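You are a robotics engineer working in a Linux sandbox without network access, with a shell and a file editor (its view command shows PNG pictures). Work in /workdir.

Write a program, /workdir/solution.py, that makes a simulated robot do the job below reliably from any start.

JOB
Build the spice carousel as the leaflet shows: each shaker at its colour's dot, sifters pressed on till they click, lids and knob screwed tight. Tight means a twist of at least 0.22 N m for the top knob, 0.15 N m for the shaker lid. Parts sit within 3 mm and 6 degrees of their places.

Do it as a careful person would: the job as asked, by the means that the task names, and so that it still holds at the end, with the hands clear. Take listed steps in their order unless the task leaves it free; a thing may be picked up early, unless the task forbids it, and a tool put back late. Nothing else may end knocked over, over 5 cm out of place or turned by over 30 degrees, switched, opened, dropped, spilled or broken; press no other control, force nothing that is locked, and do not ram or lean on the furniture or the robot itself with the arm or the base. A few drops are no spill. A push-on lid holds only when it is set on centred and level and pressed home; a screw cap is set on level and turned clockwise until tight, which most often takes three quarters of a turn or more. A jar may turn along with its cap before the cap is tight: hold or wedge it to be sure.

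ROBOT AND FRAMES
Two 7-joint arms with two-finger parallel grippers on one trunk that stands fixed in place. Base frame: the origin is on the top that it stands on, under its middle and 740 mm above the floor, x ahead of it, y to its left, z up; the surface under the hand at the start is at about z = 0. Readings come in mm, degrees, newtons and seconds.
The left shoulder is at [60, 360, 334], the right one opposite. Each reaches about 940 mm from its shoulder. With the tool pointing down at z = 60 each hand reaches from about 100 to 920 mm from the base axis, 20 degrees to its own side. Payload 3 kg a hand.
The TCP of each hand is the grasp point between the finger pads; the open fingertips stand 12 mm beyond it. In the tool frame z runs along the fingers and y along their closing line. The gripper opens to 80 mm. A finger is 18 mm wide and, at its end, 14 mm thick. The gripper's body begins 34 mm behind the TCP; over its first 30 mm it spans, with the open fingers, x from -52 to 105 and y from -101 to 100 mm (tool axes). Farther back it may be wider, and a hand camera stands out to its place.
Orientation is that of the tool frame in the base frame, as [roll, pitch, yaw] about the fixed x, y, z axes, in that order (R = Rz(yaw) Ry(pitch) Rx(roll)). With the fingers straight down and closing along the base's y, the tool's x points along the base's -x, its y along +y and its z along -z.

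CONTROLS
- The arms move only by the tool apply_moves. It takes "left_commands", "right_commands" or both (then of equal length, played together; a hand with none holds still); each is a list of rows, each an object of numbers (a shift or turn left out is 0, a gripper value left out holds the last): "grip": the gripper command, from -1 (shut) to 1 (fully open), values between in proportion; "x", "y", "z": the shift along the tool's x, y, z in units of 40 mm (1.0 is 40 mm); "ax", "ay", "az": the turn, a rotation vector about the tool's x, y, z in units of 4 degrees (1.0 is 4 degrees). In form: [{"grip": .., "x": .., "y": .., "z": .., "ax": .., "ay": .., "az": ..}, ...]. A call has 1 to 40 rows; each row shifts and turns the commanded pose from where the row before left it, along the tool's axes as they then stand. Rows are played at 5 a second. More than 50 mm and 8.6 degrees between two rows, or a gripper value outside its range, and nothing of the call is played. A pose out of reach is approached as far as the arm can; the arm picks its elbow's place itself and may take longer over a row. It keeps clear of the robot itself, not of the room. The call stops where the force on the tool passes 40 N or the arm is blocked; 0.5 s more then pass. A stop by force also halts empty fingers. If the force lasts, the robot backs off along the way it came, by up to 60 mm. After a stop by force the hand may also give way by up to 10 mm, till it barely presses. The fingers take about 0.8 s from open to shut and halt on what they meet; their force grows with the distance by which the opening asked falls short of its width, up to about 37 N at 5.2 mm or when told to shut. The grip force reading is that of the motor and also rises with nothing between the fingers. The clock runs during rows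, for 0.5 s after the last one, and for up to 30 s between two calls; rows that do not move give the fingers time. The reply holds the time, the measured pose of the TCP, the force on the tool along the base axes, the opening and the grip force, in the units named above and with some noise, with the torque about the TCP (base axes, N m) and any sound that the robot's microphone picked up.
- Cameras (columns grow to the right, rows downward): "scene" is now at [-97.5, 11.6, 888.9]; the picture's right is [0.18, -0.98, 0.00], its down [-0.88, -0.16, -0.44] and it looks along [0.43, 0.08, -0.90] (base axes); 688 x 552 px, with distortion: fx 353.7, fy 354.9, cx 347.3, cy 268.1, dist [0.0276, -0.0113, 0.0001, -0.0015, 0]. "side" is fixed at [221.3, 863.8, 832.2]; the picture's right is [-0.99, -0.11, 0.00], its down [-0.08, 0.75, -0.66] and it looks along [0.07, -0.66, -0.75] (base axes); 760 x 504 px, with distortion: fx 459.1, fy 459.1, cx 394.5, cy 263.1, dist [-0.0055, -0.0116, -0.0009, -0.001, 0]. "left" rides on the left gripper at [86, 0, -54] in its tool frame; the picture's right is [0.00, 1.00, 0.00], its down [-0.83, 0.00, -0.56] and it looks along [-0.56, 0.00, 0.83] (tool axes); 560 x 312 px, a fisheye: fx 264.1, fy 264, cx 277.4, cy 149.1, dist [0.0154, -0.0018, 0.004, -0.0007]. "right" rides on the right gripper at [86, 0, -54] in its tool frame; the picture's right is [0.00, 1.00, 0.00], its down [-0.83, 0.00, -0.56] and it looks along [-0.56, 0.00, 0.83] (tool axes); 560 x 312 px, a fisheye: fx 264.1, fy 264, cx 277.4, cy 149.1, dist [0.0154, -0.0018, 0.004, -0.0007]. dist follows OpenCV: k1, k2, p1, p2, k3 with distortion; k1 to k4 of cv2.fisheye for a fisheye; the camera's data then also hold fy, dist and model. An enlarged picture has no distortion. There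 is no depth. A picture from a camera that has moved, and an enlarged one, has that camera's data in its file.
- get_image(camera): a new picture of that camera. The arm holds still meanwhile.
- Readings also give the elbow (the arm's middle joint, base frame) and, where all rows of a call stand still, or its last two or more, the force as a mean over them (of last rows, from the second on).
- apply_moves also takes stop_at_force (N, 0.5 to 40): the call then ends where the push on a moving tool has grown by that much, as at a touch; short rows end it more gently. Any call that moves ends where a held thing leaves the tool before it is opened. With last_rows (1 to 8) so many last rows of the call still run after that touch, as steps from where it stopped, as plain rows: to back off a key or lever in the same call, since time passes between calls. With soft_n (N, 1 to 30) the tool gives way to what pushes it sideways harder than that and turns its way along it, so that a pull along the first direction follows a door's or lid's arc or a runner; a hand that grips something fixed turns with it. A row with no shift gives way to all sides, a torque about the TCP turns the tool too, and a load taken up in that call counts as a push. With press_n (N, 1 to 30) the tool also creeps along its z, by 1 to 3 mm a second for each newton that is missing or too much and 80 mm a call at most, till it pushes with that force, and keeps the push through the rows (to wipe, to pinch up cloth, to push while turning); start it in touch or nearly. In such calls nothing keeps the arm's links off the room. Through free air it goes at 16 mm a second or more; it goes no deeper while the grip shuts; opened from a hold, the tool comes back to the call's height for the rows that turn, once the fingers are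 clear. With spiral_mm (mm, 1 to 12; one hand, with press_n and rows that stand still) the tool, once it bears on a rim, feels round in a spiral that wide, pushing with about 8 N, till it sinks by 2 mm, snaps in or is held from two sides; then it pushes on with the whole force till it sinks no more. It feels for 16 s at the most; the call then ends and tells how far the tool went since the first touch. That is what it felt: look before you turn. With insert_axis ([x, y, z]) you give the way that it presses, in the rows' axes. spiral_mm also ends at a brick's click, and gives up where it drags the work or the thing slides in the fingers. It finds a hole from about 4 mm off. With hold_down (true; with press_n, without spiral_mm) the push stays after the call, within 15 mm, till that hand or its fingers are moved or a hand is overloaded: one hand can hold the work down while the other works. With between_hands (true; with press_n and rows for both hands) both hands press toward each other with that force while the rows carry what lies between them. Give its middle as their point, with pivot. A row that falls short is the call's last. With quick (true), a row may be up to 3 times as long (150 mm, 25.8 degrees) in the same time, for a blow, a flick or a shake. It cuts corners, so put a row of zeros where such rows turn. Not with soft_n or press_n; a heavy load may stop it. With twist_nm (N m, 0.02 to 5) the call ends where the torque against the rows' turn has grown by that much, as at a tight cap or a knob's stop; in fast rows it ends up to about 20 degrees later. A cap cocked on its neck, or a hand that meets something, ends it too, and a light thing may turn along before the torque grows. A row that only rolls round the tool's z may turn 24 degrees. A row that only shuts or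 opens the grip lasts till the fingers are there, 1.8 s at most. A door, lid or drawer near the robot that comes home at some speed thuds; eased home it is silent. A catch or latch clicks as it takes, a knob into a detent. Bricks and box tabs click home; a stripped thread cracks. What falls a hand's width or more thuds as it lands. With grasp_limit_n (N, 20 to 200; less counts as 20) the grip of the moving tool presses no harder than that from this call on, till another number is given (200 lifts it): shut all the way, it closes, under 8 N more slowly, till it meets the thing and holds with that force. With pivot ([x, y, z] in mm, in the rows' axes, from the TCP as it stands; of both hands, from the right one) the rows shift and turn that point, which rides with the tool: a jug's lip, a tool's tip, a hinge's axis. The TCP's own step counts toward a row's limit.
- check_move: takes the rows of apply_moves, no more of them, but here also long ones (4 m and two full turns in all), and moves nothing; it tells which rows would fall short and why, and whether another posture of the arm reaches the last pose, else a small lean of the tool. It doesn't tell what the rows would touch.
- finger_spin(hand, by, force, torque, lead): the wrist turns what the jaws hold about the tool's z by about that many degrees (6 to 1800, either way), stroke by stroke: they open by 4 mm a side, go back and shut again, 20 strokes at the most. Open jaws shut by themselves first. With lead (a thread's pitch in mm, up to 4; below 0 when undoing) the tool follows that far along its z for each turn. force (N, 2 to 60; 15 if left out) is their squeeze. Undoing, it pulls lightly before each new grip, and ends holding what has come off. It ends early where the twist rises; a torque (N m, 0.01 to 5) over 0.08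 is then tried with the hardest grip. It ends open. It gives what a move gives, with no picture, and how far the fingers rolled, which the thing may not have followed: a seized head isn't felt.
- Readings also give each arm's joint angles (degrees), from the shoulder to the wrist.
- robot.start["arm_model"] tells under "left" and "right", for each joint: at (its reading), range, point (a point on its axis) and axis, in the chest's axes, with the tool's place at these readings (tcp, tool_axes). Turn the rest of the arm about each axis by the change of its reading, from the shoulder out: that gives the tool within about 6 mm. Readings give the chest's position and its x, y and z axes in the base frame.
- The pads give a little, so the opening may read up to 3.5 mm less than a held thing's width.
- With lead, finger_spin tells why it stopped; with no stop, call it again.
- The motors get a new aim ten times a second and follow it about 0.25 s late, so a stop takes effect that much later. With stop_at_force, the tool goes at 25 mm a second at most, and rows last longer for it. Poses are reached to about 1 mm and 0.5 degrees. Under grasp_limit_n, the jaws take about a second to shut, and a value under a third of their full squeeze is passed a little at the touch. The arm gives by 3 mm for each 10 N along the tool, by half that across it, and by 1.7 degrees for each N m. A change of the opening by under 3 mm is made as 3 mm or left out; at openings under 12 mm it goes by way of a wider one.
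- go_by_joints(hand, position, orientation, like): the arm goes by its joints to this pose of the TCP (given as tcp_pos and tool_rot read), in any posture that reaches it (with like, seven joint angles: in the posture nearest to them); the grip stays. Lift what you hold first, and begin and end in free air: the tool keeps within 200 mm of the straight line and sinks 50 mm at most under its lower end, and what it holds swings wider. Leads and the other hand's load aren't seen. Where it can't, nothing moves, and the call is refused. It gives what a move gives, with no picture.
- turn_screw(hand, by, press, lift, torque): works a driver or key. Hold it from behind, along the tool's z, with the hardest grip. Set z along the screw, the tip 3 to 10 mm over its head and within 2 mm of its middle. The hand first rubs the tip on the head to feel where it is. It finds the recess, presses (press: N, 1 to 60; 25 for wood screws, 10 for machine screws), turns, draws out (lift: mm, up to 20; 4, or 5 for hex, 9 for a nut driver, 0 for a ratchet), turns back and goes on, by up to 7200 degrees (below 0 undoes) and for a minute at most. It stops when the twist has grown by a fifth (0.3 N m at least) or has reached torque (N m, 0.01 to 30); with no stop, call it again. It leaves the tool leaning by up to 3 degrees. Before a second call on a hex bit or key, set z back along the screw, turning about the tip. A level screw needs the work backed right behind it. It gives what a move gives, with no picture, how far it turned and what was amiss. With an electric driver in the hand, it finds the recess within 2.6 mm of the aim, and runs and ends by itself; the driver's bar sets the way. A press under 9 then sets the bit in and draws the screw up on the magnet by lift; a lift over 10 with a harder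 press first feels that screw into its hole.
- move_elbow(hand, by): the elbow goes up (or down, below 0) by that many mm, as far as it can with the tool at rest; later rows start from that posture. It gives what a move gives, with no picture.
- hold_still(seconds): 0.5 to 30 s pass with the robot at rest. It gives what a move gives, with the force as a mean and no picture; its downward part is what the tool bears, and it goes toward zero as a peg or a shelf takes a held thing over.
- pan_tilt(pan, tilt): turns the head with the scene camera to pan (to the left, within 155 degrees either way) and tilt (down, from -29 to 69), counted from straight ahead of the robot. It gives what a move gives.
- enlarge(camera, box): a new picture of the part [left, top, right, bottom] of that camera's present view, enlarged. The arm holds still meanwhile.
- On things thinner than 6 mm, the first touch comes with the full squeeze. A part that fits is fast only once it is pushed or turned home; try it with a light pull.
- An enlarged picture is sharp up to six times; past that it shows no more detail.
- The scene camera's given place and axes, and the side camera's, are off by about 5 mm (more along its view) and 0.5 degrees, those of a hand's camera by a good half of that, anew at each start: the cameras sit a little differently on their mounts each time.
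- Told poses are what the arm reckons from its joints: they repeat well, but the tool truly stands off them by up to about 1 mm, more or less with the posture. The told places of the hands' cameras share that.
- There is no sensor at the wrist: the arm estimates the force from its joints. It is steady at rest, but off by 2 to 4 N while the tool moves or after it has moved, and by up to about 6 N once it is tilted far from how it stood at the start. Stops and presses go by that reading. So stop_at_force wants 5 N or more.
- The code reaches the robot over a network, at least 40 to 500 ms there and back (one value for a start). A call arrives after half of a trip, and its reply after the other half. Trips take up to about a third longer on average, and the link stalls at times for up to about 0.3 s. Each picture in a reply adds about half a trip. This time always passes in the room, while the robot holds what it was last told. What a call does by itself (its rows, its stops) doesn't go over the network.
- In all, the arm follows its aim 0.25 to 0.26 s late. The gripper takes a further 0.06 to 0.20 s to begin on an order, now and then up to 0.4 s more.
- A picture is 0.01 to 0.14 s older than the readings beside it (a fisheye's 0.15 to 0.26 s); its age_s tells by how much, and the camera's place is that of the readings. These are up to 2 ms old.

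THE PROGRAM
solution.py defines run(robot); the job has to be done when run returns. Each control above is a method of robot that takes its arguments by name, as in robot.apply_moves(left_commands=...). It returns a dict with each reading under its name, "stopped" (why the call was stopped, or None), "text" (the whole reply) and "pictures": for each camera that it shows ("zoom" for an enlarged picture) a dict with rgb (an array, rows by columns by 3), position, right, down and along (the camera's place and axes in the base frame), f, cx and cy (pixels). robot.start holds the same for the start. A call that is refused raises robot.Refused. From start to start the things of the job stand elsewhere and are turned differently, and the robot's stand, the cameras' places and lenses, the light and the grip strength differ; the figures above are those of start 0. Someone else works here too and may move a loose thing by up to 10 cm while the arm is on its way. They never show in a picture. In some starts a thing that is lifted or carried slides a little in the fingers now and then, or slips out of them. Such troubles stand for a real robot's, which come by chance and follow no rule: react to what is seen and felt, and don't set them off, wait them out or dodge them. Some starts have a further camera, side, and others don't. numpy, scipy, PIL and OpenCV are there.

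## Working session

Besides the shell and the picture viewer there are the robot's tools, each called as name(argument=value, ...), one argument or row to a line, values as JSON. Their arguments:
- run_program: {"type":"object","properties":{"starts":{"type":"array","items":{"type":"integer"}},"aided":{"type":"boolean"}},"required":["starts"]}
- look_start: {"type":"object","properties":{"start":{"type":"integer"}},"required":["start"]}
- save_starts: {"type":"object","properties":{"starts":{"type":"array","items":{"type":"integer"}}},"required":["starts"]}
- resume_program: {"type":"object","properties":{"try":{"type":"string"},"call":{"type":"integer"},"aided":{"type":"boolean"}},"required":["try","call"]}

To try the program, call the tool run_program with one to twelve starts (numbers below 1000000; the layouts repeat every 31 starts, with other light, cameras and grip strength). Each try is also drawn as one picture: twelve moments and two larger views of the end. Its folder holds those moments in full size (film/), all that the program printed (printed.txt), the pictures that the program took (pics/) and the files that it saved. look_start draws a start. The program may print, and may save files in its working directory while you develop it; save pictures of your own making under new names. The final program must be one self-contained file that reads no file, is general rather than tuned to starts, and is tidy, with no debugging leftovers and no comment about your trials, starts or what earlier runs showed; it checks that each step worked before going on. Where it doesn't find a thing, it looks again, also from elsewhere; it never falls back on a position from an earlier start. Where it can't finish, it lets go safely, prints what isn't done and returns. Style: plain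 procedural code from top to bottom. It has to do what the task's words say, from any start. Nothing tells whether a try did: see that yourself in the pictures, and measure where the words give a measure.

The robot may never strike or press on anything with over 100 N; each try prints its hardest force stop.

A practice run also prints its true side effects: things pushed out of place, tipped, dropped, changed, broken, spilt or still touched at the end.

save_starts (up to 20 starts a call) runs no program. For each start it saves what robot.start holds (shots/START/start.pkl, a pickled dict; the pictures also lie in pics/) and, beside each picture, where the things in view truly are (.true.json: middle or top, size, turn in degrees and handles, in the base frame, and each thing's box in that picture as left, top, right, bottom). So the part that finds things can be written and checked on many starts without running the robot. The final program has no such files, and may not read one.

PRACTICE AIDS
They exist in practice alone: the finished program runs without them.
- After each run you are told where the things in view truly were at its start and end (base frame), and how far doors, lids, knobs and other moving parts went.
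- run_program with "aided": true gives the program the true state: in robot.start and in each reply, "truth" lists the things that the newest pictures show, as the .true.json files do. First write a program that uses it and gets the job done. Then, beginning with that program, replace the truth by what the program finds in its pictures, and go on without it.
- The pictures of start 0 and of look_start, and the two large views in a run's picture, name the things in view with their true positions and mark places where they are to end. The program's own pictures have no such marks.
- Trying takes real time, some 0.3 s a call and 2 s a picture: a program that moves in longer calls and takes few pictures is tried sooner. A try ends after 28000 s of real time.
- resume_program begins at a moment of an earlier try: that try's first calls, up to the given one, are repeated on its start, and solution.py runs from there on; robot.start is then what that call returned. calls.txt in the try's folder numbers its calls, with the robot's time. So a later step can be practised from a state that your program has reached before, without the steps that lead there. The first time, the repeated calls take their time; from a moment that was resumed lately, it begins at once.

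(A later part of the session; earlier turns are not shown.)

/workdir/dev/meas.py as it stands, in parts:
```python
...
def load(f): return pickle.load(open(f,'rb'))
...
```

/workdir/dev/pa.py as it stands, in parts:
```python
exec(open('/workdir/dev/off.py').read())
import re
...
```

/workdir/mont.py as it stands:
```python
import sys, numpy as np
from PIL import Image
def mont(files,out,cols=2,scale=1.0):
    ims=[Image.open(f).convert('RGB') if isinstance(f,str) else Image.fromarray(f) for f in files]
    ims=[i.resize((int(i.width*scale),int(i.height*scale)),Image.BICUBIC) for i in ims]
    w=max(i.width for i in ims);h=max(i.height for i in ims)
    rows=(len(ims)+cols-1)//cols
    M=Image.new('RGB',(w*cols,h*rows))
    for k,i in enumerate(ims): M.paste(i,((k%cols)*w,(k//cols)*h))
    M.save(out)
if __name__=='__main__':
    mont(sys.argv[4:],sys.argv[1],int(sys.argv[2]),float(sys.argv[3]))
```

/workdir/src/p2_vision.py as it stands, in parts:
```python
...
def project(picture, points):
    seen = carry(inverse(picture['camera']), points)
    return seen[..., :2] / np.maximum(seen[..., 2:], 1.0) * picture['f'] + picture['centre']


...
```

```bash
cd /workdir && cat src/p6*
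```

```text
# ---------------------------------------------------------------- going about and looking

def has_lost(hand):
    load = hands[hand]['load']
    return load and gap_of(hand) < width_in(load['thing']['kind'], load['grip']) - 5


def check_load(hand):
    if has_lost(hand):
        raise Setback('the %s has slipped out of the fingers' % hands[hand]['load']['thing']['kind'])


def go(hand, poses, gap=None, **options):
    """A move through free air. Downwards it is slow, and ends at a touch."""
    if poses and poses[-1][2, 3] < hands[hand]['aim'][2, 3] - 3:
        options.update(stop_at_force=12)
    move(hand, poses, gap, **options)
    check_load(hand)
    if poses and (bot['stopped'] or length(tool(hand)[:3, 3] - poses[-1][:3, 3]) > 7):
        bot['barred'].append((hand, poses[-1]))
        raise Setback('the %s hand has not got where it should' % hand)


def settle_at(hand, pose):
    """Corrects what a long move has left of an error."""
    for _ in range(3):
        if length(tool(hand)[:3, 3] - pose[:3, 3]) > 0.7:
            go(hand, [pose], rest=2)


def swing_to(hand, pose):
    """Goes to a pose by the joints, which keeps the elbow where the plans reckon with it.

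    Where the robot refuses that, the way is halved, down to steps short enough for plain rows.
    """
    joints, step = posture(hand, pose)[0], inverse(tool(hand)) @ pose
    angles = Rotation.from_matrix(pose[:3, :3]).as_euler('xyz', degrees=True)
    try:
        call('go_by_joints', hand=hand, position=pose[:3, 3].tolist(), orientation=angles.tolist(), like=joints.tolist())
        note_aim(hand, pose)
    except bot['robot'].Refused:
        if length(step[:3, 3]) < 120 and length(rotation_vector(step)) < 45:
            move(hand, [pose], stride=36)
        else:
            swing_to(hand, forward(hand, (joints_of(hand) + joints) / 2)[0])
            swing_to(hand, pose)
    check_load(hand)
    if bot['stopped']:
        raise Setback('the %s hand was %s' % (hand, bot['stopped']))


def cross_to(hand, goal, gap):
    """Takes a hand up, across and down to a pose."""
    top, stations = route(hand, goal, max(gap or 0, gap_of(hand)))
    stride = 36 if hands[hand]['load'] else 48
    if top[2, 3] > hands[hand]['aim'][2, 3] + 3:
        go(hand, [top], stride=stride)
    for station in stations:
        swing_to(hand, station)
    go(hand, [goal], gap, stride=stride, rest=2)


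def park(hand):
    goal = hand_pose(*PARK[hand])
    if length(tool(hand)[:3, 3] - goal[:3, 3]) > 15:
        if not room:
            go(hand, [shift(z=goal[2, 3] - tool(hand)[2, 3]) @ tool(hand)])
        cross_to(hand, goal, 80)


def travel(hand, goal, gap=None):
    """Takes a hand to a pose in free air, with the other one out of the way."""
    park(other_hand(hand))
    bot['working'] = hand
    step = inverse(hands[hand]['aim']) @ goal
    try:
        if length(step[:2, 3]) < 20 and length(rotation_vector(step)) < 8:
            go(hand, [goal], gap, stride=36, rest=2)
        else:
            cross_to(hand, goal, gap)
    except Setback:
        if not has_lost(hand):
            bot['barred'].append((hand, goal))
        raise
    if length(tool(hand)[:3, 3] - goal[:3, 3]) > 2:
        settle_at(hand, goal)


def look_round(point, aside=0, only=None):
    """Looks at the table round a point with a hand's camera."""
    hand, pose = view_pose(point, aside, only)
    if hand:
        travel(hand, pose, 80)
        take_in(snap(hand, [*point[:2], 25], 175))


def park_both():
    for hand in HANDS:
        park(hand)


def look_from_head():
    park_both()
    for x, y in itertools.product((190, 520), (-380, -50, 280, 610)):
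        take_in(scene_snap((x, y, 0), 230))


def search(found, hints):
    """Looks at the hinted places and then all over the table, from two sides, till found() holds."""
    table = bot['table']
    grid = [np.array([x, y, 0]) for x in np.linspace(130, table['back'] - 140, 3)
            for y in np.linspace(table['right'] + 110, table['left'] - 130, 6)]
    grid.sort(key=lambda place: apart(hints, place).min())
    for aside in (0, 100):
        for index, place in enumerate(list(hints) + grid):
            if found():
                return
            if index == len(hints) + 2:
                look_from_head()
            if not found():
                look_round(place, aside)
    if not found():
        raise Setback('a part is nowhere to be seen')


def confirm(thing, only=None):
    """Looks at a loose thing from near by. Gives it as it now stands, or None if it is not there."""
    for aside in (0, 100):
        began = bot['time_s']
        look_round(place_of(thing), aside, only)
        same = [other for other in loose(thing['kind'])
                if other['seen'] > began and apart(place_of(other), place_of(thing)) < 30]
        if same:
            return min(same, key=lambda other: apart(place_of(other), place_of(thing)))
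        if not any(other is thing for other in things):
            return None
    lose_sight_of(thing)
    return None


def screens_round(hand, thing, some):
    """What may hide a thing from a hand's camera: the room, the hand's load and these things."""
    load = hands[hand]['load']
    screens = solids_of(other for other in some if other is not thing and other is not (load and load['thing'])
                        and apart(place_of(other), place_of(thing)) < 200)
    if load:
        screens += part_solids(load['thing']['kind'], tool(hand) @ load['grip'])
    return screens + room[2:]


def locate(hand, thing, reach, swing=0):
    """A close look at an upright thing near its known pose: its pose and how well that agrees."""
    kind = thing['kind']
    bot['picture'] = snap(hand, carry(thing['pose'], [0, 0, 0.7 * RIMS[kind][0][1]]),
                          1.15 * max(RADIUS[kind], 0.55 * RIMS[kind][0][1]) + reach)
    if thing['fitted']:
        screens = screens_round(hand, thing, loose()), solids_of(part for part in fitted() if part is not thing)
    else:
        screens = screens_round(hand, thing, things), ()
    return match_part(bot['picture'], kind, thing['pose'], reach, swing, *screens)


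def viewpoints(point, **options):
    """Takes a hand to one side of a point after the other, and yields the hand each time."""
    for aside in (0, 70, -70, 140):
        hand, pose = view_pose(point, aside, **options)
        if hand:
            travel(hand, pose, 80)
            yield hand


def name_spice(shaker):
    """Reads a shaker's label from the side; None if that cannot be done where it stands."""
    for hand in viewpoints(place_of(shaker), leans=(10, 0, -8)):
        pose, worth = locate(hand, shaker, 10, 6)
        spice = worth > 0.5 and read_label(bot['picture'], pose, screens_round(hand, shaker, things))
        if spice:
            return spice
    return None


def views_round(hand, mark):
    """Poses from which a hand's camera sees a part from several sides and distances."""
    arm, top = hands[hand], top_of(mark['kind'], mark['pose'])
    middle = bearing(top - arm['shoulder']) + 180 + np.sign(arm['axes'][6, 2]) * arm['limits'][6].mean() / 2
    solids, views = obstacles(hand, None), []
    for roll, lean, height, aside in ((60, 0, 150, 20), (60, -15, 70, -20), (10, -15, 150, 0), (0, 0, 70, 20),
                                      (-50, -15, 100, -20), (-100, 0, 70, 0), (-100, -15, 150, -30)):
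        poses = [hand_pose(top + [0, 0, height + extra] + aside * towards(middle + roll + 90), middle + roll, lean)
                 for extra in (0, 40, 80)]
        views += [pose for pose in poses if ease(hand, [pose], hand_points(80), solids, 15) > 15][:1]
    return views


def calibrate(hand):
    """Finds how the hand's camera sits on its mount, from several views of one part."""
    marks = sorted((thing for thing in loose() if thing['kind'] in ('ring', 'sifter', 'lid', 'knob')),
                   key=lambda thing: abs(apart(place_of(thing), hands[hand]['shoulder']) - 500)
                   + 60 * (thing['kind'] in ('lid', 'knob')) + 90 * (7 - len(views_round(hand, thing))))
    mark = marks and confirm(marks[bot['attempt'] % len(marks)], [hand])
    if not mark:
        raise Setback('no part to check the camera on')
    top, views = top_of(mark['kind'], mark['pose']) * [0, 0, 1], []
    for pose in views_round(hand, mark):
        travel(hand, pose)
        seen, worth = locate(hand, mark, 8)
        if worth > 0.55:
            views.append((bot['picture'], carry(inverse(bot['picture']['camera']), seen[:3, 3] + top)))

    def misfit(values):
        errors = [values[:3] / 3, values[3:6] / 0.5, values[8:] / 1.0]
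        for picture, seen in views:
            error = carry(inverse(mounted_camera(picture['tool'], picture['told'], values[:6])), values[6:] + top) - seen
            depth = error @ unit(seen)
            errors += [(error - depth * unit(seen)) / 0.12, [depth]]
        return np.concatenate(errors)

    fit = least_squares(misfit, np.r_[np.zeros(6), place_of(mark)])
    if len(views) < 5 or np.abs(fit.fun).max() > 6:
        raise Setback('the views of the %s do not agree' % mark['kind'])
    hands[hand]['mount'] = fit.x[:6]
    look_round(place_of(mark), 0, [hand])


def correct_head(overview, from_head):
    """Finds the head camera's error from parts that the hands have seen too, and takes it out."""
    eye = overview['camera'][:3, 3]
    pairs = [(top_of(old['kind'], old['pose']), top_of(new['kind'], new['pose']))
             for old in from_head for new in loose(old['kind'])
             if new['seen'] > old['seen'] and apart(place_of(old), place_of(new)) < 28]

    def error_of(values):
        return shift(*(eye + values[:3])) @ turn(*values[3:]) @ shift(*-eye)

    def corrected(point, error):
        origin, end = carry(error, eye), carry(error, point)
        return origin + (end - origin) * (point[2] - origin[2]) / (end[2] - origin[2])

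    def misfit(values):
        errors = [(corrected(old, error_of(values)) - new)[:2] / 1.5 for old, new in pairs]
        return np.concatenate([values[:3] / 6, values[3:] / 0.5] + errors)

    bot['head_error'] = error_of(least_squares(misfit, np.zeros(6), loss='soft_l1').x)
    for old in from_head:
        top = top_of(old['kind'], old['pose'])
        old['pose'] = shift(*(corrected(top, bot['head_error']) - top)) @ old['pose']
    map_room(dict(overview, camera=bot['head_error'] @ overview['camera']))


def find_all():
    """Looks for the parts that the robot itself hides from its head."""
    eye = np.array(bot['robot'].start['pictures']['scene']['position'])
    hints = [np.array([110.0, 0, 0])]
    for hand in HANDS:
        shoulder = hands[hand]['shoulder']
        hints.append(shoulder * [1, 1, 0] + 230 * towards(bearing(shoulder - eye) / 2))
    search(lambda: not missing(things), hints)


def survey():
    """Maps the room and the parts, and finds the cameras' errors. Tells whether that worked."""
    if not persist(park_both):
        return False
    overview = scene_snap((450, 130, 0), 640)
    map_room(overview)
    look_from_head()
    from_head = list(things)
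    if not all(persist(calibrate, hand) for hand in HANDS):
        return False
    correct_head(overview, from_head)
    return persist(find_all)
```

```bash
cd /workdir && cat src/p7* src/p8*
```

```text
# ---------------------------------------------------------------- handling parts

def fit_in_hand(picture, kind, pose, reach):
    """A held part's pose in a picture, free to have slid and swung between the fingers."""
    axes, middle = picture['tool'][:3, :3].T, picture['tool'][:3, 3]
    for swings in (np.arange(-28, 29, 4), np.arange(-3, 4, 1.5))[reach < 5:]:
        edges = edges_in_view(picture, kind, pose)
        if len(edges[0]) < 12:
            return pose, 0.0
        poses = [nudged(pose, middle, np.r_[0, 0, 0, swing * axes[1]]) for swing in sorted(swings, key=abs)]
        pose, step = coarse_match(picture, edges, poses, axes[[0, 2]], reach)
        reach = 2 * step
    freedom = [np.r_[3 * axes[0], 0, 0, 0], np.r_[0.3 * axes[1], 0, 0, 0], np.r_[2 * axes[2], 0, 0, 0],
               np.r_[0, 0, 0, 3 * axes[1]]]
    if SYMMETRY[kind]:
        freedom += [np.r_[0, 0, 0, 3 * pose[:3, 2]], np.r_[0, 0, 0, 0.5 * axes[0]]]
    pose = refine([(picture, edges)], pose, freedom, 0.5)
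    return pose, agreement(picture, pose, edges)


def snap_load(hand, kind, pose):
    height = RIMS[kind][0][1]
    return snap(hand, carry(pose, [0, 0, height / 2]), 1.15 * max(RADIUS[kind], height / 2) + 8)


def look_in_hand(hand):
    """Measures anew how the part sits in the fingers, against the look that it had when taken.

    Tells whether it could be made out.
    """
    load = hands[hand]['load']
    kind, pose = load['thing']['kind'], tool(hand) @ load['grip'] @ inverse(load['bias'])
    picture = snap_load(hand, kind, pose)
    seen, worth = fit_in_hand(picture, kind, pose, 2)
    if worth < 0.88 * load['worth']:
        seen, worth = max((seen, worth), fit_in_hand(picture, kind, pose, 12), key=lambda fit: fit[1])
    if worth > 0.6 * load['worth']:
        load['grip'] = inverse(tool(hand)) @ seen @ load['bias']
    return worth > 0.6 * load['worth']


def take(hand, thing, grasp):
    """Grips a loose thing and notes how it sits in the fingers. One that is not plainly upright may be askew."""
    kind, pose, level = thing['kind'], thing['pose'], level_of(thing['pose'])
    grip, askew = inverse(grasp) @ pose, level or has_fallen(pose)
    travel(hand, grasp @ shift(z=-70), opening(kind, grip))
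    if not level:
        pose, worth = locate(hand, thing, 8, SYMMETRY[kind] / 8)
        if worth < (0.4 if askew else 0.5) or apart(pose[:3, 3], thing['pose'][:3, 3]) > 7:
            lose_sight_of(thing)
            raise Setback('the %s is no longer where it was' % kind)
        pose[2, 3] *= askew
        way = top_of(kind, pose) - top_of(kind, thing['pose'])
        grasp, thing['pose'] = shift(*way[:2]) @ grasp, pose
    go(hand, [grasp], rest=1)
    go(hand, [], 0)
    if abs(gap_of(hand) - width_in(kind, grip)) > 3.5:
        raise Setback('the fingers have missed the %s' % kind)
    across = unit(tool(hand)[:3, 1] * [1, 1, 0])
    pose = shift(*across * (across @ (tool(hand) - pose @ inverse(grip))[:3, 3])) @ pose
    seen, worth = fit_in_hand(snap_load(hand, kind, pose), kind, pose, 8 if level else 3)
    if SYMMETRY[kind]:
        pose = pose @ turn(z=bearing((inverse(pose) @ seen)[:3, 0]))
    if askew:
        pose = seen
    elif apart(top_of(kind, seen), top_of(kind, pose)) > 1:
        pose = shift(*(top_of(kind, seen) - top_of(kind, pose))[:2]) @ pose
    hands[hand]['load'] = dict(thing=thing, grip=inverse(tool(hand)) @ pose, bias=inverse(seen) @ pose, worth=worth)


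def lift(hand):
    """Raises the gripped part straight off the table or out of a seat, then backs away along the fingers."""
    rise = 26 if level_of(hands[hand]['load']['thing']['pose']) else 6
    go(hand, [shift(z=rise) @ tool(hand), shift(z=rise) @ tool(hand) @ shift(z=rise - 70)], stride=20)


def let_go(hand, rise=65):
    """Opens the fingers where they stand and draws the hand up."""
    thing, grip = hands[hand]['load']['thing'], hands[hand]['load']['grip']
    thing['pose'], hands[hand]['load'] = upright(tool(hand) @ grip), None
    move(hand, [], opening(thing['kind'], grip))
    go(hand, [shift(z=rise) @ tool(hand)], stride=24, rest=2)


def put_down(hand, spot):
    """Sets the held part down on a spot of the table."""
    load = hands[hand]['load']
    worth, angle, _ = best_placing(hand, load['thing'], load['grip'], spot)
    if worth <= 0:
        raise Setback('no room to set the %s down' % load['thing']['kind'])
    travel(hand, over_seat(load['grip'], spot, angle, hover_height(spot)))
    sure = look_in_hand(hand)
    go(hand, [over_seat(load['grip'], spot, angle, 8 if sure else 25)], stride=24, rest=2)
    move(hand, [over_seat(load['grip'], spot, angle, -2 if sure else -20)], stride=3, stop_at_force=7)
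    check_load(hand)
    let_go(hand)
    load['thing']['pose'] = seat_pose(spot) @ turn(z=angle) @ spot['attitude']


def follow_carousel(hand, reach=8):
    """Looks where the carousel stands now and moves what is known of its parts along.

    Tells whether it was there.
    """
    base = base_part()
    pose, worth = locate(hand, base, reach, min(reach, SYMMETRY[base['kind']] / 2))
    if worth > 0.42:
        pose[2, 3] = base['pose'][2, 3]
        change = upright(pose @ inverse(base['pose']))
        for part in fitted():
            part['pose'] = change @ part['pose']
    return worth > 0.42


def height_over(hand, seat):
    """How far the held part is above its seat."""
    return (tool(hand) @ hands[hand]['load']['grip'])[2, 3] - seat_pose(seat)[2, 3]


def tilt_in(hand):
    """How far the held part is off level."""
    return tilt_of(tool(hand) @ hands[hand]['load']['grip'])


def downwards(hand):
    return -tool(hand)[2, :3]


def sight_seat(hand, kind, mate):
    """Looks, from over the seat, where the part that bears it stands now."""
    if kind != 'rack' and not follow_carousel(hand):
        raise Setback('the carousel is not where it was')
    if mate['kind'] not in ('foot', 'rack'):
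        pose, worth = locate(hand, mate, 4, SYMMETRY[mate['kind']] / 15)
        if worth < 0.42:
            raise Setback('the %s is not where it was' % mate['kind'])
        mate['pose'] = pose


def close_in(hand, seat, angle, height):
    """Measures the grip anew and, if the hand then has room, brings the part to this height over its seat."""
    load = hands[hand]['load']
    if not look_in_hand(hand):
        raise Setback('the %s does not sit in the fingers as it should' % load['thing']['kind'])
    roomy = placing_ease(hand, load['thing'], load['grip'], seat, angle) > 0
    if roomy:
        go(hand, [over_seat(load['grip'], seat, angle, height)], stride=24, rest=2)
    return roomy


def bring(hand, seat):
    """Lifts the gripped part and sets it on its seat, or over the rod. Tells how far the hand can turn it there."""
    load = hands[hand]['load']
    kind = load['thing']['kind']
    lift(hand)
    for attempt in range(4):
        worth, angle, stroke = best_placing(hand, load['thing'], load['grip'], seat)
        if worth <= 0:
            raise Setback('no room to set the %s on its place' % kind)
        travel(hand, over_seat(load['grip'], seat, angle, hover_height(seat)))
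        sight_seat(hand, kind, seat['mate'])
        if (close_in(hand, seat, angle, seat['meets'] + 12) and close_in(hand, seat, angle, seat['meets'] + 4)
                and lower_onto(hand, seat, angle, attempt or kind != 'shaker')):
            return stroke
        go(hand, [shift(z=hover_height(seat) - height_over(hand, seat)) @ tool(hand)], stride=15)
    raise Setback('the %s will not go onto its place' % kind)


def lower_onto(hand, seat, angle, feel):
    """Lowers the held part till it touches and, with feel, finds the way in. Tells whether it is down."""
    load = hands[hand]['load']
    kind = load['thing']['kind']
    if kind == 'sifter':
        return hook_on(hand, seat, angle)
    goal = lowest_pose(kind, load['grip'], seat, angle)
    if kind not in ('ring', 'rack'):
        goal = shift(z=seat['rests'] - 2) @ goal
    move(hand, [goal], stride=3, stop_at_force=7)
    check_load(hand)
    if feel and height_over(hand, seat) > seat['rests'] + 2:
        move(hand, [], rest=5, press_n=8, spiral_mm=3, insert_axis=downwards(hand).tolist())
        check_load(hand)
        if height_over(hand, seat) < seat['meets'] - 2:
            move(hand, [shift(z=goal[2, 3] - tool(hand)[2, 3]) @ tool(hand)], stop_at_force=8)
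    return height_over(hand, seat) < seat['rests'] + 2


def clicked():
    return 'snap' in bot['heard'] or 'click' in bot['heard']


def hook_on(hand, seat, angle):
    """Slips the held sifter over its shaker's mouth. Tells whether it is down and level."""
    load, bot['heard'] = hands[hand]['load'], ''
    move(hand, hooking(load['grip'], seat, angle), stride=3, rest=1)
    check_load(hand)
    return clicked() or look_in_hand(hand) and height_over(hand, seat) < seat['rests'] + 2 and tilt_in(hand) < 4


def press_sifter(hand, seat):
    """Lets the sifter go and presses it with the shut fingertips till it clicks."""
    let_go(hand, 28)
    slant = lean_of(tool(hand))
    touch = hand_pose(carry(seat_pose(seat), [0, 0, HEIGHT['sifter'] + 5]), heading_of(tool(hand)), slant)
    touch = touch @ shift(-9 * np.sign(slant), 0, -12)
    go(hand, [shift(z=6) @ touch], 0, rest=4)
    idle, step = push_of(hand), rows_through(np.eye(4), [shift(*1.4 * downwards(hand))], 40)
    move(hand, [touch], rest=1, stride=4)
    for _ in range(14):
        if clicked() or bot['stopped'] or push_of(hand) - idle > 30:
            break
        call('apply_moves', **{hand + '_commands': step})
    hands[hand]['aim'] = tool(hand)
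    move(hand, [shift(z=20) @ tool(hand)], stride=10)
    go(hand, [shift(z=40) @ tool(hand)], opening('sifter'), rest=2)


def swing_round(hand, centre, angle, sink=0.0, **options):
    """Turns the tool about the vertical through a point, anticlockwise, sinking as it goes."""
    start, count = hands[hand]['aim'], int(abs(angle) / 8.2) + 1
    return move(hand, [shift(z=-sink * share) @ spun(start, centre, angle * share)
                       for share in np.linspace(0, 1, count + 1)[1:]], **options)


def twist(hand, asked):
    """The torque against a clockwise turn, by the reading and by the wrist's lag behind the asked heading."""
    reading = -np.array(bot[hand + '_moment']) @ tool(hand)[:3, 2]
    return (reading + wrap(heading_of(tool(hand)) - asked) / WRIST_GIVE) / 2


def tighten(hand, centre, asked, angle, torque):
    """Turns clockwise in small steps, pushing so that the carousel stays. Tells whether the twist was reached."""
    idle, twists = push_of(hand), []
    for turned in range(3, int(angle) + 1, 3):
        if swing_round(hand, centre, -3, np.clip((idle + 8 - push_of(hand)) * ARM_GIVE, 0, 1)):
            break
        twists.append(twist(hand, asked - turned))
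        if len(twists) > 2 and np.mean(twists[-3:]) > torque:
            move(hand, [shift(z=max(push_of(hand) - idle, 0) * ARM_GIVE) @ hands[hand]['aim']])
            return True
    return False


def grip_anew(hand, kind, centre, pose):
    """Opens the fingers, turns the hand back to the pose and shuts them again."""
    load, hands[hand]['load'] = hands[hand]['load'], None
    move(hand, [], opening(kind))
    swing_round(hand, centre, (heading_of(pose) - heading_of(tool(hand)) + 20) % 360 - 20, rest=2)
    settle_at(hand, pose)
    go(hand, [], 0)
    if abs(gap_of(hand) - GRIP[kind][1]) > 3.5:
        raise Setback('the fingers have missed the %s' % kind)
    hands[hand]['load'] = load


def screw_down(hand, seat, stroke, free):
    """Turns the held knob or lid clockwise, stroke by stroke. Tells after how many degrees it was tight, or None.

    For the first degrees the thread runs free; the twist felt there is the measure for the rest.
    """
    load, start, idle = hands[hand]['load'], tool(hand), [0.1]
    kind, centre = load['thing']['kind'], (start @ load['grip'])[:3, 3]
    for turned in range(0, int(free) + 720, stroke):
        if turned:
            grip_anew(hand, kind, centre, shift(z=tool(hand)[2, 3] - start[2, 3]) @ start)
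        quick, asked = np.clip(free - turned, 0, stroke), heading_of(tool(hand))
        move(hand, [shift(z=-1.5) @ hands[hand]['aim']])
        if quick and swing_round(hand, centre, -quick, seat['pitch'] * quick / 360, rest=1, twist_nm=0.7):
            free = 0
            continue
        if quick:
            idle.append(twist(hand, asked - quick))
        if tighten(hand, centre, asked - quick, stroke - quick, seat['torque'] + np.median(idle)):
            return turned + stroke
        if height_over(hand, seat) < -4:
            break
    return None


# ---------------------------------------------------------------- the job

def recover():
    """Frees the hands after a setback: what is still held is put down, and they rise."""
    for hand in HANDS:
        load = hands[hand]['load']
        hands[hand]['aim'] = tool(hand)
        if has_lost(hand):
            load['thing']['pose'] = upright(tool(hand) @ load['grip'])
            lose_sight_of(load['thing'])
            hands[hand]['load'] = load = None
        if load:
            spots = (spot for spot in itertools.chain(*free_spots(load['thing'], hand))
                     if best_placing(hand, load['thing'], load['grip'], spot)[0] > 3)
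            spot = next(spots, None)
            if not spot:
                raise Setback('no free spot for the %s' % load['thing']['kind'])
            put_down(hand, spot)
        elif tool(hand)[2, 3] < 200:
            move(hand, [], min(max(gap_of(hand) + 13, 40), 80))
            move(hand, [tool(hand) @ shift(z=-50)], stride=20)


def persist(step, *arguments):
    """Carries out a step, and after a setback frees the hands and tries again. Tells whether it worked."""
    bot['barred'] = []
    for attempt in range(12):
        try:
            if attempt:
                recover()
            if attempt == 7:
                bot['barred'] = []
            bot['attempt'] = attempt
            step(*arguments)
            return True
        except (Setback, bot['robot'].Refused) as setback:
            print('%.0f s: %s' % (bot['time_s'], setback))
    return False


def fresh(kind, key):
    """The loose part of this kind that the key ranks first, upright and just seen from near by."""
    for _ in range(4):
        gather()
        thing = min(loose(kind), key=key)
        if level_of(thing['pose']) or (thing := confirm(thing)) and not has_fallen(thing['pose']):
            return thing
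    raise Setback('the %s cannot be made out' % kind)


def carry_to(thing, spots):
    """Takes a thing to one of the spots. Tells whether there was a way."""
    plan = plan_carry(thing, spots)
    if plan:
        hand, grasp, spot = plan
        take(hand, thing, grasp)
        lift(hand)
        put_down(hand, spot)
    return bool(plan)


def set_aside(thing):
    """Moves a thing to where it is out of the way and easier to take or, if it is hemmed in, a neighbour."""
    for other in sorted(loose(), key=lambda other: apart(place_of(other), place_of(thing))):
        hand = 'left' if place_of(other)[1] > 60 else 'right'
        if (apart(place_of(other), place_of(thing)) < ELBOW_ROOM + RADIUS[other['kind']]
                and any(carry_to(other, spots) for spots in free_spots(other, hand, thing))):
            return
    raise Setback('no way to take the %s' % thing['kind'])


def gather():
    """Finds the parts that have gone astray, and stands up those that have fallen over."""
    for _ in range(8):
        search(lambda: not missing(things), [bot['last_seen']])
        if not fallen():
            return
        thing = confirm(fallen()[0])
        if thing and has_fallen(thing['pose']):
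            set_aside(thing)
            confirm(thing)
    raise Setback('a part that has fallen over cannot be stood up')


def stand_foot():
    """The foot is stood where both hands can work on it, with nothing in the way."""
    if bot['site'] is None:
        bot['site'] = choose_site(fresh('foot', lambda thing: thing['blur']))
    for _ in range(14):
        gather()
        look_round(bot['site'])
        crowd = [thing for thing in loose() if thing['kind'] != 'foot' and is_in_the_way(thing)]
        if crowd:
            thing = confirm(max(crowd, key=lambda thing: HEIGHT[thing['kind']]))
            if thing:
                set_aside(thing)
        else:
            foot = fresh('foot', lambda thing: thing['blur'])
            if apart(place_of(foot), bot['site']) < 8:
                foot.update(fitted=True, pose=shift(*place_of(foot)[:2]))
                return
            if not carry_to(foot, [spot_at(bot['site'])]):
                set_aside(foot)
    raise Setback('the place for the carousel is not clear yet')


def look_at_seats(picture, kind):
    """Notes a part that has come to lie on a seat: as fitted if sliding down the rod is all it needs."""
    things[:] = [thing for thing in things if thing['fitted'] or not level_of(thing['pose'])]
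    stacked = kind in ('ring', 'rack', 'sleeve')
    for seat in open_seats(kind):
        best = (0.5, None)
        for height in (0,) if stacked else (seat['rests'], seat['meets']):
            guess = shift(z=height) @ seat_pose(seat)
            pose, worth = match_part(picture, kind, guess, 4, SYMMETRY[kind] / 2, solids_of(fitted()))
            if worth > best[0] and looks_like(picture, LOOKS[kind][:1], guess, table_colour(picture)):
                best = (worth + 0.1, shift(*guess[:3, 3] - pose[:3, 3]) @ pose)
        if best[1] is not None:
            things.append(dict(kind=kind, pose=best[1], fitted=stacked, mate=seat['mate'], blur=0, seen=bot['time_s']))


def find_carousel():
    """Looks where the carousel stands, what lies on its seats and which pocket has which dot."""
    for hand in viewpoints(place_of(base_part())):
        base = base_part()
        found = follow_carousel(hand, 25) or follow_carousel(hand, 110)
        if found and base['kind'] == 'rack' and not fitted('shaker'):
            found = base['pockets'] = read_dots(bot['picture'], base['pose'], screens_round(hand, base, things))
        if found or due()[0] == 'rack':
            look_at_seats(bot['picture'], due()[0])
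        if found:
            base['fitted'] = len(fitted()) > 1 or apart(place_of(base), bot['site']) < 15
            return
    raise Setback('the carousel cannot be made out')


def open_seats(kind):
    """The seats that wait for a part of this kind."""
    if kind == 'shaker':
        rack, taken = base_part(), [shaker['spice'] for shaker in fitted('shaker')]
        return [dict(seat_on(rack, kind, pocket), spice=name) for name, pocket in rack['pockets'].items()
                if name not in taken]
    return [seat_on(mate, kind) for mate in fitted(FIT[kind]['on'])
            if not any(part['mate'] is mate for part in fitted(kind))]


def check_seated(hand, thing, seat, sure=False):
    """Looks whether a part sits on its seat, as a click or a twist may have made sure, and notes it as fitted."""
    kind, goal = thing['kind'], seat_pose(seat)
    thing['pose'] = goal
    pose, worth = locate(hand, thing, 4, {'rack': 36, 'shaker': 6}.get(kind, 0))
    seated = worth > 0.42 and apart(pose[:3, 3], goal[:3, 3]) < 3.5 and abs(pose[2, 3] - goal[2, 3]) < 2.3
    if not (seated or sure):
        lose_sight_of(thing)
        raise Setback('the %s does not sit on its place' % kind)
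    if seated:
        thing['pose'] = shift(z=goal[2, 3] - pose[2, 3]) @ pose
    thing.update(fitted=True, mate=seat['mate'], spice=seat.get('spice'))


def next_part(kind):
    """A loose part of this kind and the plan to take it to its seat; one that is badly placed is first moved."""
    for _ in range(3):
        thing = fresh(kind, lambda thing: apart(place_of(thing), bot['site']))
        spice = name_spice(thing) if kind == 'shaker' else None
        seats = [seat for seat in open_seats(kind) if seat.get('spice') == spice]
        plan = plan_carry(thing, [seat for seat in seats if apart(seat_pose(seat)[:3, 3], place_of(thing)) < 10] or seats)
        if plan:
            return thing, *plan
        set_aside(thing)
    raise Setback('no way to bring the %s to its place' % kind)


def fit_stacked(thing, hand, grasp, seat):
    """Puts the ring, rack or sleeve over the rod, or a shaker into its pocket."""
    if thing['kind'] == 'rack':
        grip = inverse(grasp) @ thing['pose']
        travel(hand, shift(z=100) @ lowest_pose('rack', grip, seat, best_placing(hand, thing, grip, seat)[1]))
        if not follow_carousel(hand):
            raise Setback('the foot is not where it was')
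    take(hand, thing, grasp)
    bring(hand, seat)
    let_go(hand)
    check_seated(hand, thing, seat)


def fit_sifter(thing, hand, grasp, seat):
    take(hand, thing, grasp)
    bring(hand, seat)
    press_sifter(hand, seat)
    check_seated(hand, thing, seat, clicked())


def fit_screwed(thing, hand, grasp, seat):
    """Screws the knob or a lid tight. One that sits on its thread already is not lifted off."""
    grip, on_seat = inverse(grasp) @ thing['pose'], level_of(thing['pose'])
    if on_seat:
        _, angle, stroke = best_placing(hand, thing, grip, seat)
        grasp = over_seat(grip, seat, angle, on_seat - seat_pose(seat)[2, 3])
    take(hand, thing, grasp)
    if on_seat and height_over(hand, seat) < seat['rests'] + 2.5 and tilt_in(hand) < 6:
        free = max(height_over(hand, seat) - 1.5, 0) * 360 / seat['pitch']
    else:
        stroke, free = bring(hand, seat), seat['thread'] - 15
    turned = screw_down(hand, seat, stroke, free)
    if turned and thing['kind'] == 'lid':
        swing_round(hand, seat_pose(seat)[:3, 3], 5.5)
    let_go(hand)
    if not turned:
        raise Setback('the %s has not become tight' % thing['kind'])
    check_seated(hand, thing, seat, turned > seat['thread'] - 60)


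def advance():
    """Does the leaflet's next step."""
    if fitted() and (bot['attempt'] or due()[0] == 'shaker' and not fitted('shaker')):
        find_carousel()
    if fitted():
        kind = due()[0]
        fit = fit_screwed if 'pitch' in FIT[kind] else fit_sifter if kind == 'sifter' else fit_stacked
        fit(*next_part(kind))
    else:
        stand_foot()


def withdraw():
    recover()
    park_both()


def run(robot):
    set_up(robot)
    if survey():
        while due() and persist(advance):
            pass
    if not persist(withdraw):
        for hand in HANDS:
            if hands[hand]['load']:
                move(hand, [shift(z=-tool(hand)[2, 3]) @ tool(hand)], stride=5, stop_at_force=6)
                move(hand, [], 80)
                move(hand, [shift(z=100) @ tool(hand)], stride=20)
    for kind in due():
        print('not done: %d x %s' % (COUNT[kind] - len(fitted(kind)), kind))
```

```bash
cd /workdir && cat dev/off.py && cat dev/mk && cat dev/debug.py | head -120 && ls shots | head -50 && ls runs | tail -20
```

```text
# offline helpers: loads the src parts as one namespace
import glob, pickle, sys, time, json
import numpy as np
np.set_printoptions(precision=2, suppress=True, linewidth=170)
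for _f in sorted(glob.glob('/workdir/src/p*.py')):
    exec(compile(open(_f).read(), _f, 'exec'))
sys.path.insert(0, '/workdir')
from mont import mont
def oldpic(f, d=np.zeros(6), gap=80):
    p = pickle.load(open(f, 'rb')) if isinstance(f, str) else f
    R = np.c_[p['right'], p['down'], p['along']]; u, _, vt = np.linalg.svd(R)
    C = np.eye(4); C[:3, :3] = u @ vt; C[:3, 3] = p['position']
    C = C @ shift(*d[:3]) @ turn(*d[3:])
    hand = []
    if 'tcp' in p:
        T = np.eye(4); T[:3, 3], T[:3, :3] = p['tcp']; hand = hand_solids(T, gap)
    return dict(rgb=p['rgb'], camera=C, f=p['f'], centre=np.array([p['cx'], p['cy']]), field=edge_field(p['rgb']), hand=hand)
def overlay(pic, items, scale=1.0):
    im = cv2.resize(pic['rgb'], None, fx=scale, fy=scale, interpolation=cv2.INTER_CUBIC)
    for kind, pose in items:
        pts = edges_in_view(pic, kind, pose)[0]
        for u in (project(pic, carry(pose, pts)) + 0.5) * scale - 0.5:
            cv2.circle(im, (int(u[0] * 16), int(u[1] * 16)), 14, (0, 255, 0), -1, cv2.LINE_AA, 4)
    return im
def startpic(s, cam='scene'):
    p = pickle.load(open('/workdir/shots/%d/start.pkl' % s, 'rb'))['pictures'].get(cam)
    if p is None: return None
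    K = np.array([[p['f'], 0, p['cx']], [0, p['fy'], p['cy']], [0, 0, 1]]); K2 = K.copy(); K2[1, 1] = p['f']
    rgb = cv2.undistort(p['rgb'], K, np.array(p['dist']), None, K2)
    return picture_from(dict(p, rgb=rgb), told_camera(p), [])
def topview(pic, z=0, x=(-50, 900), y=(-750, 900), res=2.5):
    X, Y = np.meshgrid(np.arange(x[1], x[0], -res), np.arange(y[1], y[0], -res), indexing='ij')
    return sample(pic['rgb'], project(pic, np.dstack([X, Y, 0 * X + z])))
def truth_of(s):
    seen = {}
    for f in glob.glob(f'/workdir/shots/{s}/pics/*.true.json'):
        for t in json.load(open(f))['things']: seen[(t['name'], tuple(t['centre']))] = t
    short = {'carousel foot': 'foot', 'glide ring': 'ring', 'jar rack': 'rack', 'handle sleeve': 'sleeve', 'top knob': 'knob', 'shaker lid': 'lid', 'sifter': 'sifter'}
    return [(short.get(n, 'shaker'), n.split()[0], np.array(c[:2]), t['yaw']) for (n, c), t in seen.items()]
def survey_of(s):
    d = pickle.load(open(sorted(glob.glob('/workdir/runs/*_start%d/survey.pkl' % s))[-1], 'rb'))
    for p in d['pics']: p['field'] = edge_field(p['rgb'])
    return d
def load(f):
    f = sorted(glob.glob(f))[-1]; p = pickle.load(open(f, 'rb'))
    p['rgb'] = cv2.imdecode(p['jpg'], 1); p['field'] = edge_field(p['rgb']); return p
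def show(run, numbers, cols=3, scale=0.75, plain=False):
    ims = []
    for n in numbers:
        p = load('/workdir/runs/%s/e%03d_*.pkl' % (run, n)); im = p['rgb'].copy()
        for kind, pose in ([] if plain else p['items']):
            pts = edges_in_view(p, kind, pose)[0][::2]
            for u in project(p, carry(pose, pts)): cv2.circle(im, (int(u[0] * 16), int(u[1] * 16)), 16, (0, 255, 0), -1, cv2.LINE_AA, 4)
        cv2.putText(im, str(n), (5, 25), 0, 0.9, (255, 255, 0), 2); ims.append(im)
    mont(ims, '/workdir/v/a.png', cols, scale)
#!/bin/bash
# mk [run call]: builds the logging version, optionally resuming from a checkpoint
cd /workdir; python3 dev/build.py dev/debug.py
if [ -n "$1" ]; then f=$(ls /workdir/runs/$1*/state_c$(printf %04d $2).pkl); sed -i "s#^RESUME = None#RESUME = '$f'#" solution.py; echo $f; fi
if [ -n "$3" ]; then sed -i "s#^STEPS = 999#STEPS = $3#" solution.py; fi


# ================================================================ development logging
import pickle, os, time, traceback
np.set_printoptions(precision=1, suppress=True, linewidth=200)
DBG = dict(n=0, depth=0)
def log(*a):
    with open('log.txt', 'a') as f: print('%6.1f c%d' % (bot.get('time_s', 0), DBG.get('calls', 0)), ' ' * DBG['depth'], *a, file=f)
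def ps(pose): return '(%.1f %.1f %.1f y%.1f t%.1f)' % (*pose[:3, 3], bearing(pose[:3, 0]), tilt_of(pose))
def hs(pose): return '(%.1f %.1f %.1f h%.1f l%.1f)' % (*pose[:3, 3], heading_of(pose), lean_of(pose))
def keep(pic, name, items=(), **extra):
    DBG['n'] += 1
    d = {k: v for k, v in pic.items() if k not in ('field', 'rgb')}
    d.update(jpg=cv2.imencode('.jpg', pic['rgb'], [1, 93])[1], items=[(k, p.copy()) for k, p in items], **extra)
    pickle.dump(d, open('e%03d_%s.pkl' % (DBG['n'], name), 'wb'))
    return 'e%03d' % DBG['n']
def traced(name, before=None, after=None):
    inner = globals()[name]
    def outer(*a, **k):
        if before: log(name, before(*a, **k)); DBG['depth'] += 1
        try: r = inner(*a, **k)
        except Exception as e:
            if not getattr(e, 'logged', 0): log('!!', name, repr(e)[:300]); e.logged = 1
            raise
        finally:
            if before: DBG['depth'] -= 1
        if after: log(name, '->', after(r, *a, **k))
        return r
    globals()[name] = outer
_call = call
def call(control, **k):
    r = _call(control, **k); DBG['calls'] = DBG.get('calls', 0) + 1
    std = ('time_s', 'left_', 'right_', 'chest', 'head', 'left joints', 'right joints', 'stopped in', 'stops so far')
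    rest = [l[:200] for l in r['text'].splitlines() if not l.startswith(std)] if control != 'enlarge' else []
    if r['stopped'] or rest:
        h = k.get('hand') or ('left' if 'left_commands' in k else 'right')
        log('  .', (r['stopped'] or '').split(';')[0].replace('the force on the tool changed by as much as was asked', 'touch')[11:170], rest or '', hs(tool(h)), 'F', r[h + '_wrist_force'], 'M', r[h + '_moment'], 'gap', gap_of(h))
    return r
def st(h): return '%s F%s M%s gap %s' % (hs(tool(h)), bot[h + '_wrist_force'], bot[h + '_moment'], gap_of(h))
traced('take_in', None, lambda r, p: keep(p, 'wide', [(t['kind'], t['pose']) for t in things], room=list(room), fitted=[(t['kind'], t['pose']) for t in fitted()]) + ' ' + ' '.join('%s(%.0f,%.0f)' % (t['kind'], *place_of(t)[:2]) for t in loose() if t['seen'] == bot['time_s'] and 'tool' in p) + ' | %d loose' % len(loose()))
traced('locate', None, lambda r, h, t, *a: '%s %s %s was %s w %.2f' % (keep(bot['picture'], t['kind'], [(t['kind'], r[0])], guess=t['pose'], others=[(o['kind'], o['pose']) for o in things if o is not t]), t['kind'], ps(r[0]), ps(t['pose']), r[1]))
traced('fit_in_hand', None, lambda r, p, kind, pose, reach: '%s %s reach %s shift %s turn %s w %.2f' % (keep(p, 'held' + kind, [(kind, r[0])], guess=pose), kind, reach, (r[0][:3, 3] - pose[:3, 3]) @ p['tool'][:3, :3], rotation_vector(r[0] @ inverse(pose)) @ p['tool'][:3, :3], r[1]))
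traced('calibrate', lambda h: h, lambda r, h: np.array2string(hands[h]['mount'], precision=2))
traced('correct_head', None, lambda r, o, f: '%s %s leaflet %s table %s' % (keep(o, 'overview', room=list(room)), ps(bot['head_error']), ps(inverse(room[2][0])), [float(bot['table'][k]) for k in ('back', 'right', 'left')]))
traced('choose_site', None, lambda r, f: '%s foot %s' % (r, place_of(f)))
traced('plan_carry', None, lambda r, t, s: '%s %s %s' % (t['kind'], place_of(t), r and (r[0], hs(r[1]), ps(seat_pose(r[2])))))
traced('next_part', lambda k: '=========== ' + k); traced('fit_screwed'); traced('fit_sifter'); traced('fit_stacked'); traced('grip_anew', None, lambda r, h, *a: st(h))
traced('take', lambda h, t, g: h + ' ' + t['kind'], lambda r, h, *a: st(h))
traced('bring', lambda h, s: h, lambda r, h, s: 'stroke %s over %.1f off %s %s J %s' % (r, height_over(h, s), ((tool(h) @ hands[h]['load']['grip'])[:2, 3] - seat_pose(s)[:2, 3]), st(h), joints_of(h).round()))
traced('tighten', None, lambda r, h, c, asked, angle, torque: '%s angle %s limit %.2f %s' % (r, angle, torque, st(h)))
traced('screw_down', None, lambda r, h, *a: '%s %s' % (r, st(h)))
traced('twist', None, lambda r, h, asked: '%.2f lag %.1f Fz %.1f %s' % (r, wrap(heading_of(tool(h)) - asked), push_of(h), hs(tool(h))))
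traced('press_sifter', None, lambda r, h, l: '%s' % clicked())
traced('read_dots', None, lambda r, *a: r)
traced('spice_of', None, lambda r, c, k: '%s %s' % (r, c.round(2).tolist()))
traced('put_down', lambda h, s: '%s %s' % (h, seat_pose(s)[:2, 3]))
traced('lower_onto', None, lambda r, h, s, *a: '%s over %.1f %s' % (r, height_over(h, s), st(h)))
traced('recover', lambda: '')
traced('scan_fallen', None, None); traced('set_aside', lambda t: '%s %s' % (t['kind'], ps(t['pose'])))
_sf = scan_fallen
def scan_fallen(p, kinds, s):
    r = _sf(p, kinds, s)
    if kinds: log('scan_fallen', kinds, [(t['kind'], place_of(t).round(), round(bearing(t['pose'][:3, 2])), round(t['blur'])) for t in r])
    return r
_lose = lose_sight_of
def lose_sight_of(t): log('lose_sight_of', t['kind'], place_of(t)); _lose(t)
traced('find_carousel', lambda: ''); traced('search', None, None); traced('travel', None, None); traced('check_seated', None, None)
_persist = persist
def persist(step, *a):
    pickle.dump((things, hands, room, {k: v for k, v in bot.items() if k not in ('robot', 'pictures', 'picture')}, DBG, bot['robot'].start), open('state_c%04d.pkl' % DBG.get('calls', 0), 'wb'))
    return _persist(step, *a)
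RESUME = None
def restore(robot):
    t, h, r, b, d, start = pickle.load(open(RESUME, 'rb'))
    now = {k: v for k, v in robot.start.items() if k != 'pictures'}
    robot.start.update(start)
    things[:] = t; hands.update(h); room[:] = r; bot.update(b, robot=robot); bot.setdefault('last_seen', bot.get('last seen', np.zeros(3))); bot.update(now); DBG.update(d)
_set_up, _survey = set_up, survey
def set_up(robot): restore(robot) if RESUME else _set_up(robot)
def survey(): return RESUME or _survey()
_run = run
def run(robot):
    t0 = time.process_time()
    try: _run(robot)
    except Exception: log(traceback.format_exc()); raise
    log('END cpu %.0f' % (time.process_time() - t0), [(t['kind'], t.get('spice'), ps(t['pose'])) for t in fitted()])
_swing = swing_to
def swing_to(h, p):
    n = DBG.get('calls', 0); _swing(h, p)
    if DBG.get('calls', 0) > n + 1 or abs(joints_of(h)[2]) > 15: log('swing_to odd', hs(p), joints_of(h).round())
STEPS = 999
_persist2 = persist
def persist(step, *a):
    global STEPS
    if step is advance:
        STEPS -= 1
        if STEPS < 0: return False
    return _persist2(step, *a)
0
1
10
11
12
13
14
15
2
3
4
5
6
7
8
9
023_start3
024_start3
024_start34
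025_start3
025_start39
026_start0
026_start13
026_start2
026_start3
027_start13
028_start1
028_start10
028_start13
028_start2
028_start4
028_start5
028_start7
028_start9
029_start7
030_start9
```

```bash
cd /workdir && python3 - <<'E'
import json,glob
for s in range(0,3):
    for f in sorted(glob.glob(f'shots/{s}/pics/*scene*.true.json')):
        d=json.load(open(f))
        print(s,f,[ (t.get('name')) for t in (d if isinstance(d,list) else d.get('things',d))])
E
```

```text
0 shots/0/pics/000_scene.true.json ['carousel foot', 'glide ring', 'jar rack', 'handle sleeve', 'cumin shaker', 'chilli shaker', 'garlic shaker', 'oregano shaker', 'paprika shaker', 'top knob', 'sifter', 'shaker lid', 'sifter', 'shaker lid', 'sifter', 'shaker lid']
1 shots/1/pics/000_scene.true.json ['carousel foot', 'glide ring', 'jar rack', 'handle sleeve', 'cumin shaker', 'chilli shaker', 'garlic shaker', 'oregano shaker', 'paprika shaker', 'top knob', 'sifter', 'shaker lid', 'sifter', 'shaker lid', 'sifter', 'shaker lid']
2 shots/2/pics/000_scene.true.json ['carousel foot', 'glide ring', 'jar rack', 'handle sleeve', 'cumin shaker', 'chilli shaker', 'garlic shaker', 'oregano shaker', 'paprika shaker', 'top knob', 'sifter', 'shaker lid', 'sifter', 'shaker lid', 'sifter', 'shaker lid']
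```

```bash
cd /workdir && ls runs/*/e*_overview.pkl | awk -F/ '{print $2}' | sed 's/.*start//' | sort -n | uniq -c | tr '\n' ' '; cat > /tmp/ov.py <<'E'
exec(open('/workdir/dev/off.py').read())
ims=[]
for s in (0,1,2,3,4,5,7,9,10,13):
    p=load(f'/workdir/runs/*_start{s}/e*_overview.pkl')
    px=project(p,np.array([660,-400,50.]))
    x,y=px.astype(int); h=90
    im=cv2.copyMakeBorder(p['rgb'],200,200,200,200,cv2.BORDER_CONSTANT)[y+200-h:y+200+h,x+200-h:x+200+h]
    im=cv2.resize(im,None,fx=2,fy=2,interpolation=cv2.INTER_CUBIC); cv2.putText(im,str(s),(5,25),0,0.9,(255,255,0),2)
    ims.append(im); print(s,p['rgb'].shape,p['f'],p['camera'][:3,3])
mont(ims,'/workdir/v/a.png',4,1.0)
E
python3 /tmp/ov.py
```

```text
      3 0       3 1       4 2       5 3       2 4       2 5       4 6       2 7       1 8       1 9       1 10       2 13       1 34       1 39 0 (548, 688, 3) 453.1 [-97.5  11.5 888.9]
1 (548, 688, 3) 450.9 [-100.6   19.5  887.1]
2 (548, 688, 3) 448.9 [-102.9   23.2  887.3]
3 (548, 688, 3) 450.4 [-98.4   7.7 887.7]
4 (548, 688, 3) 452.7 [-97.1  13.2 889.6]
5 (548, 688, 3) 447.9 [-104.1   23.5  886.5]
7 (548, 688, 3) 451.9 [-100.1   21.9  889.1]
9 (548, 688, 3) 452.0 [-98.3  14.8 888.9]
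10 (548, 688, 3) 449.8 [-101.6   23.6  888.4]
13 (548, 688, 3) 450.3 [-100.5   18.8  887.9]
```

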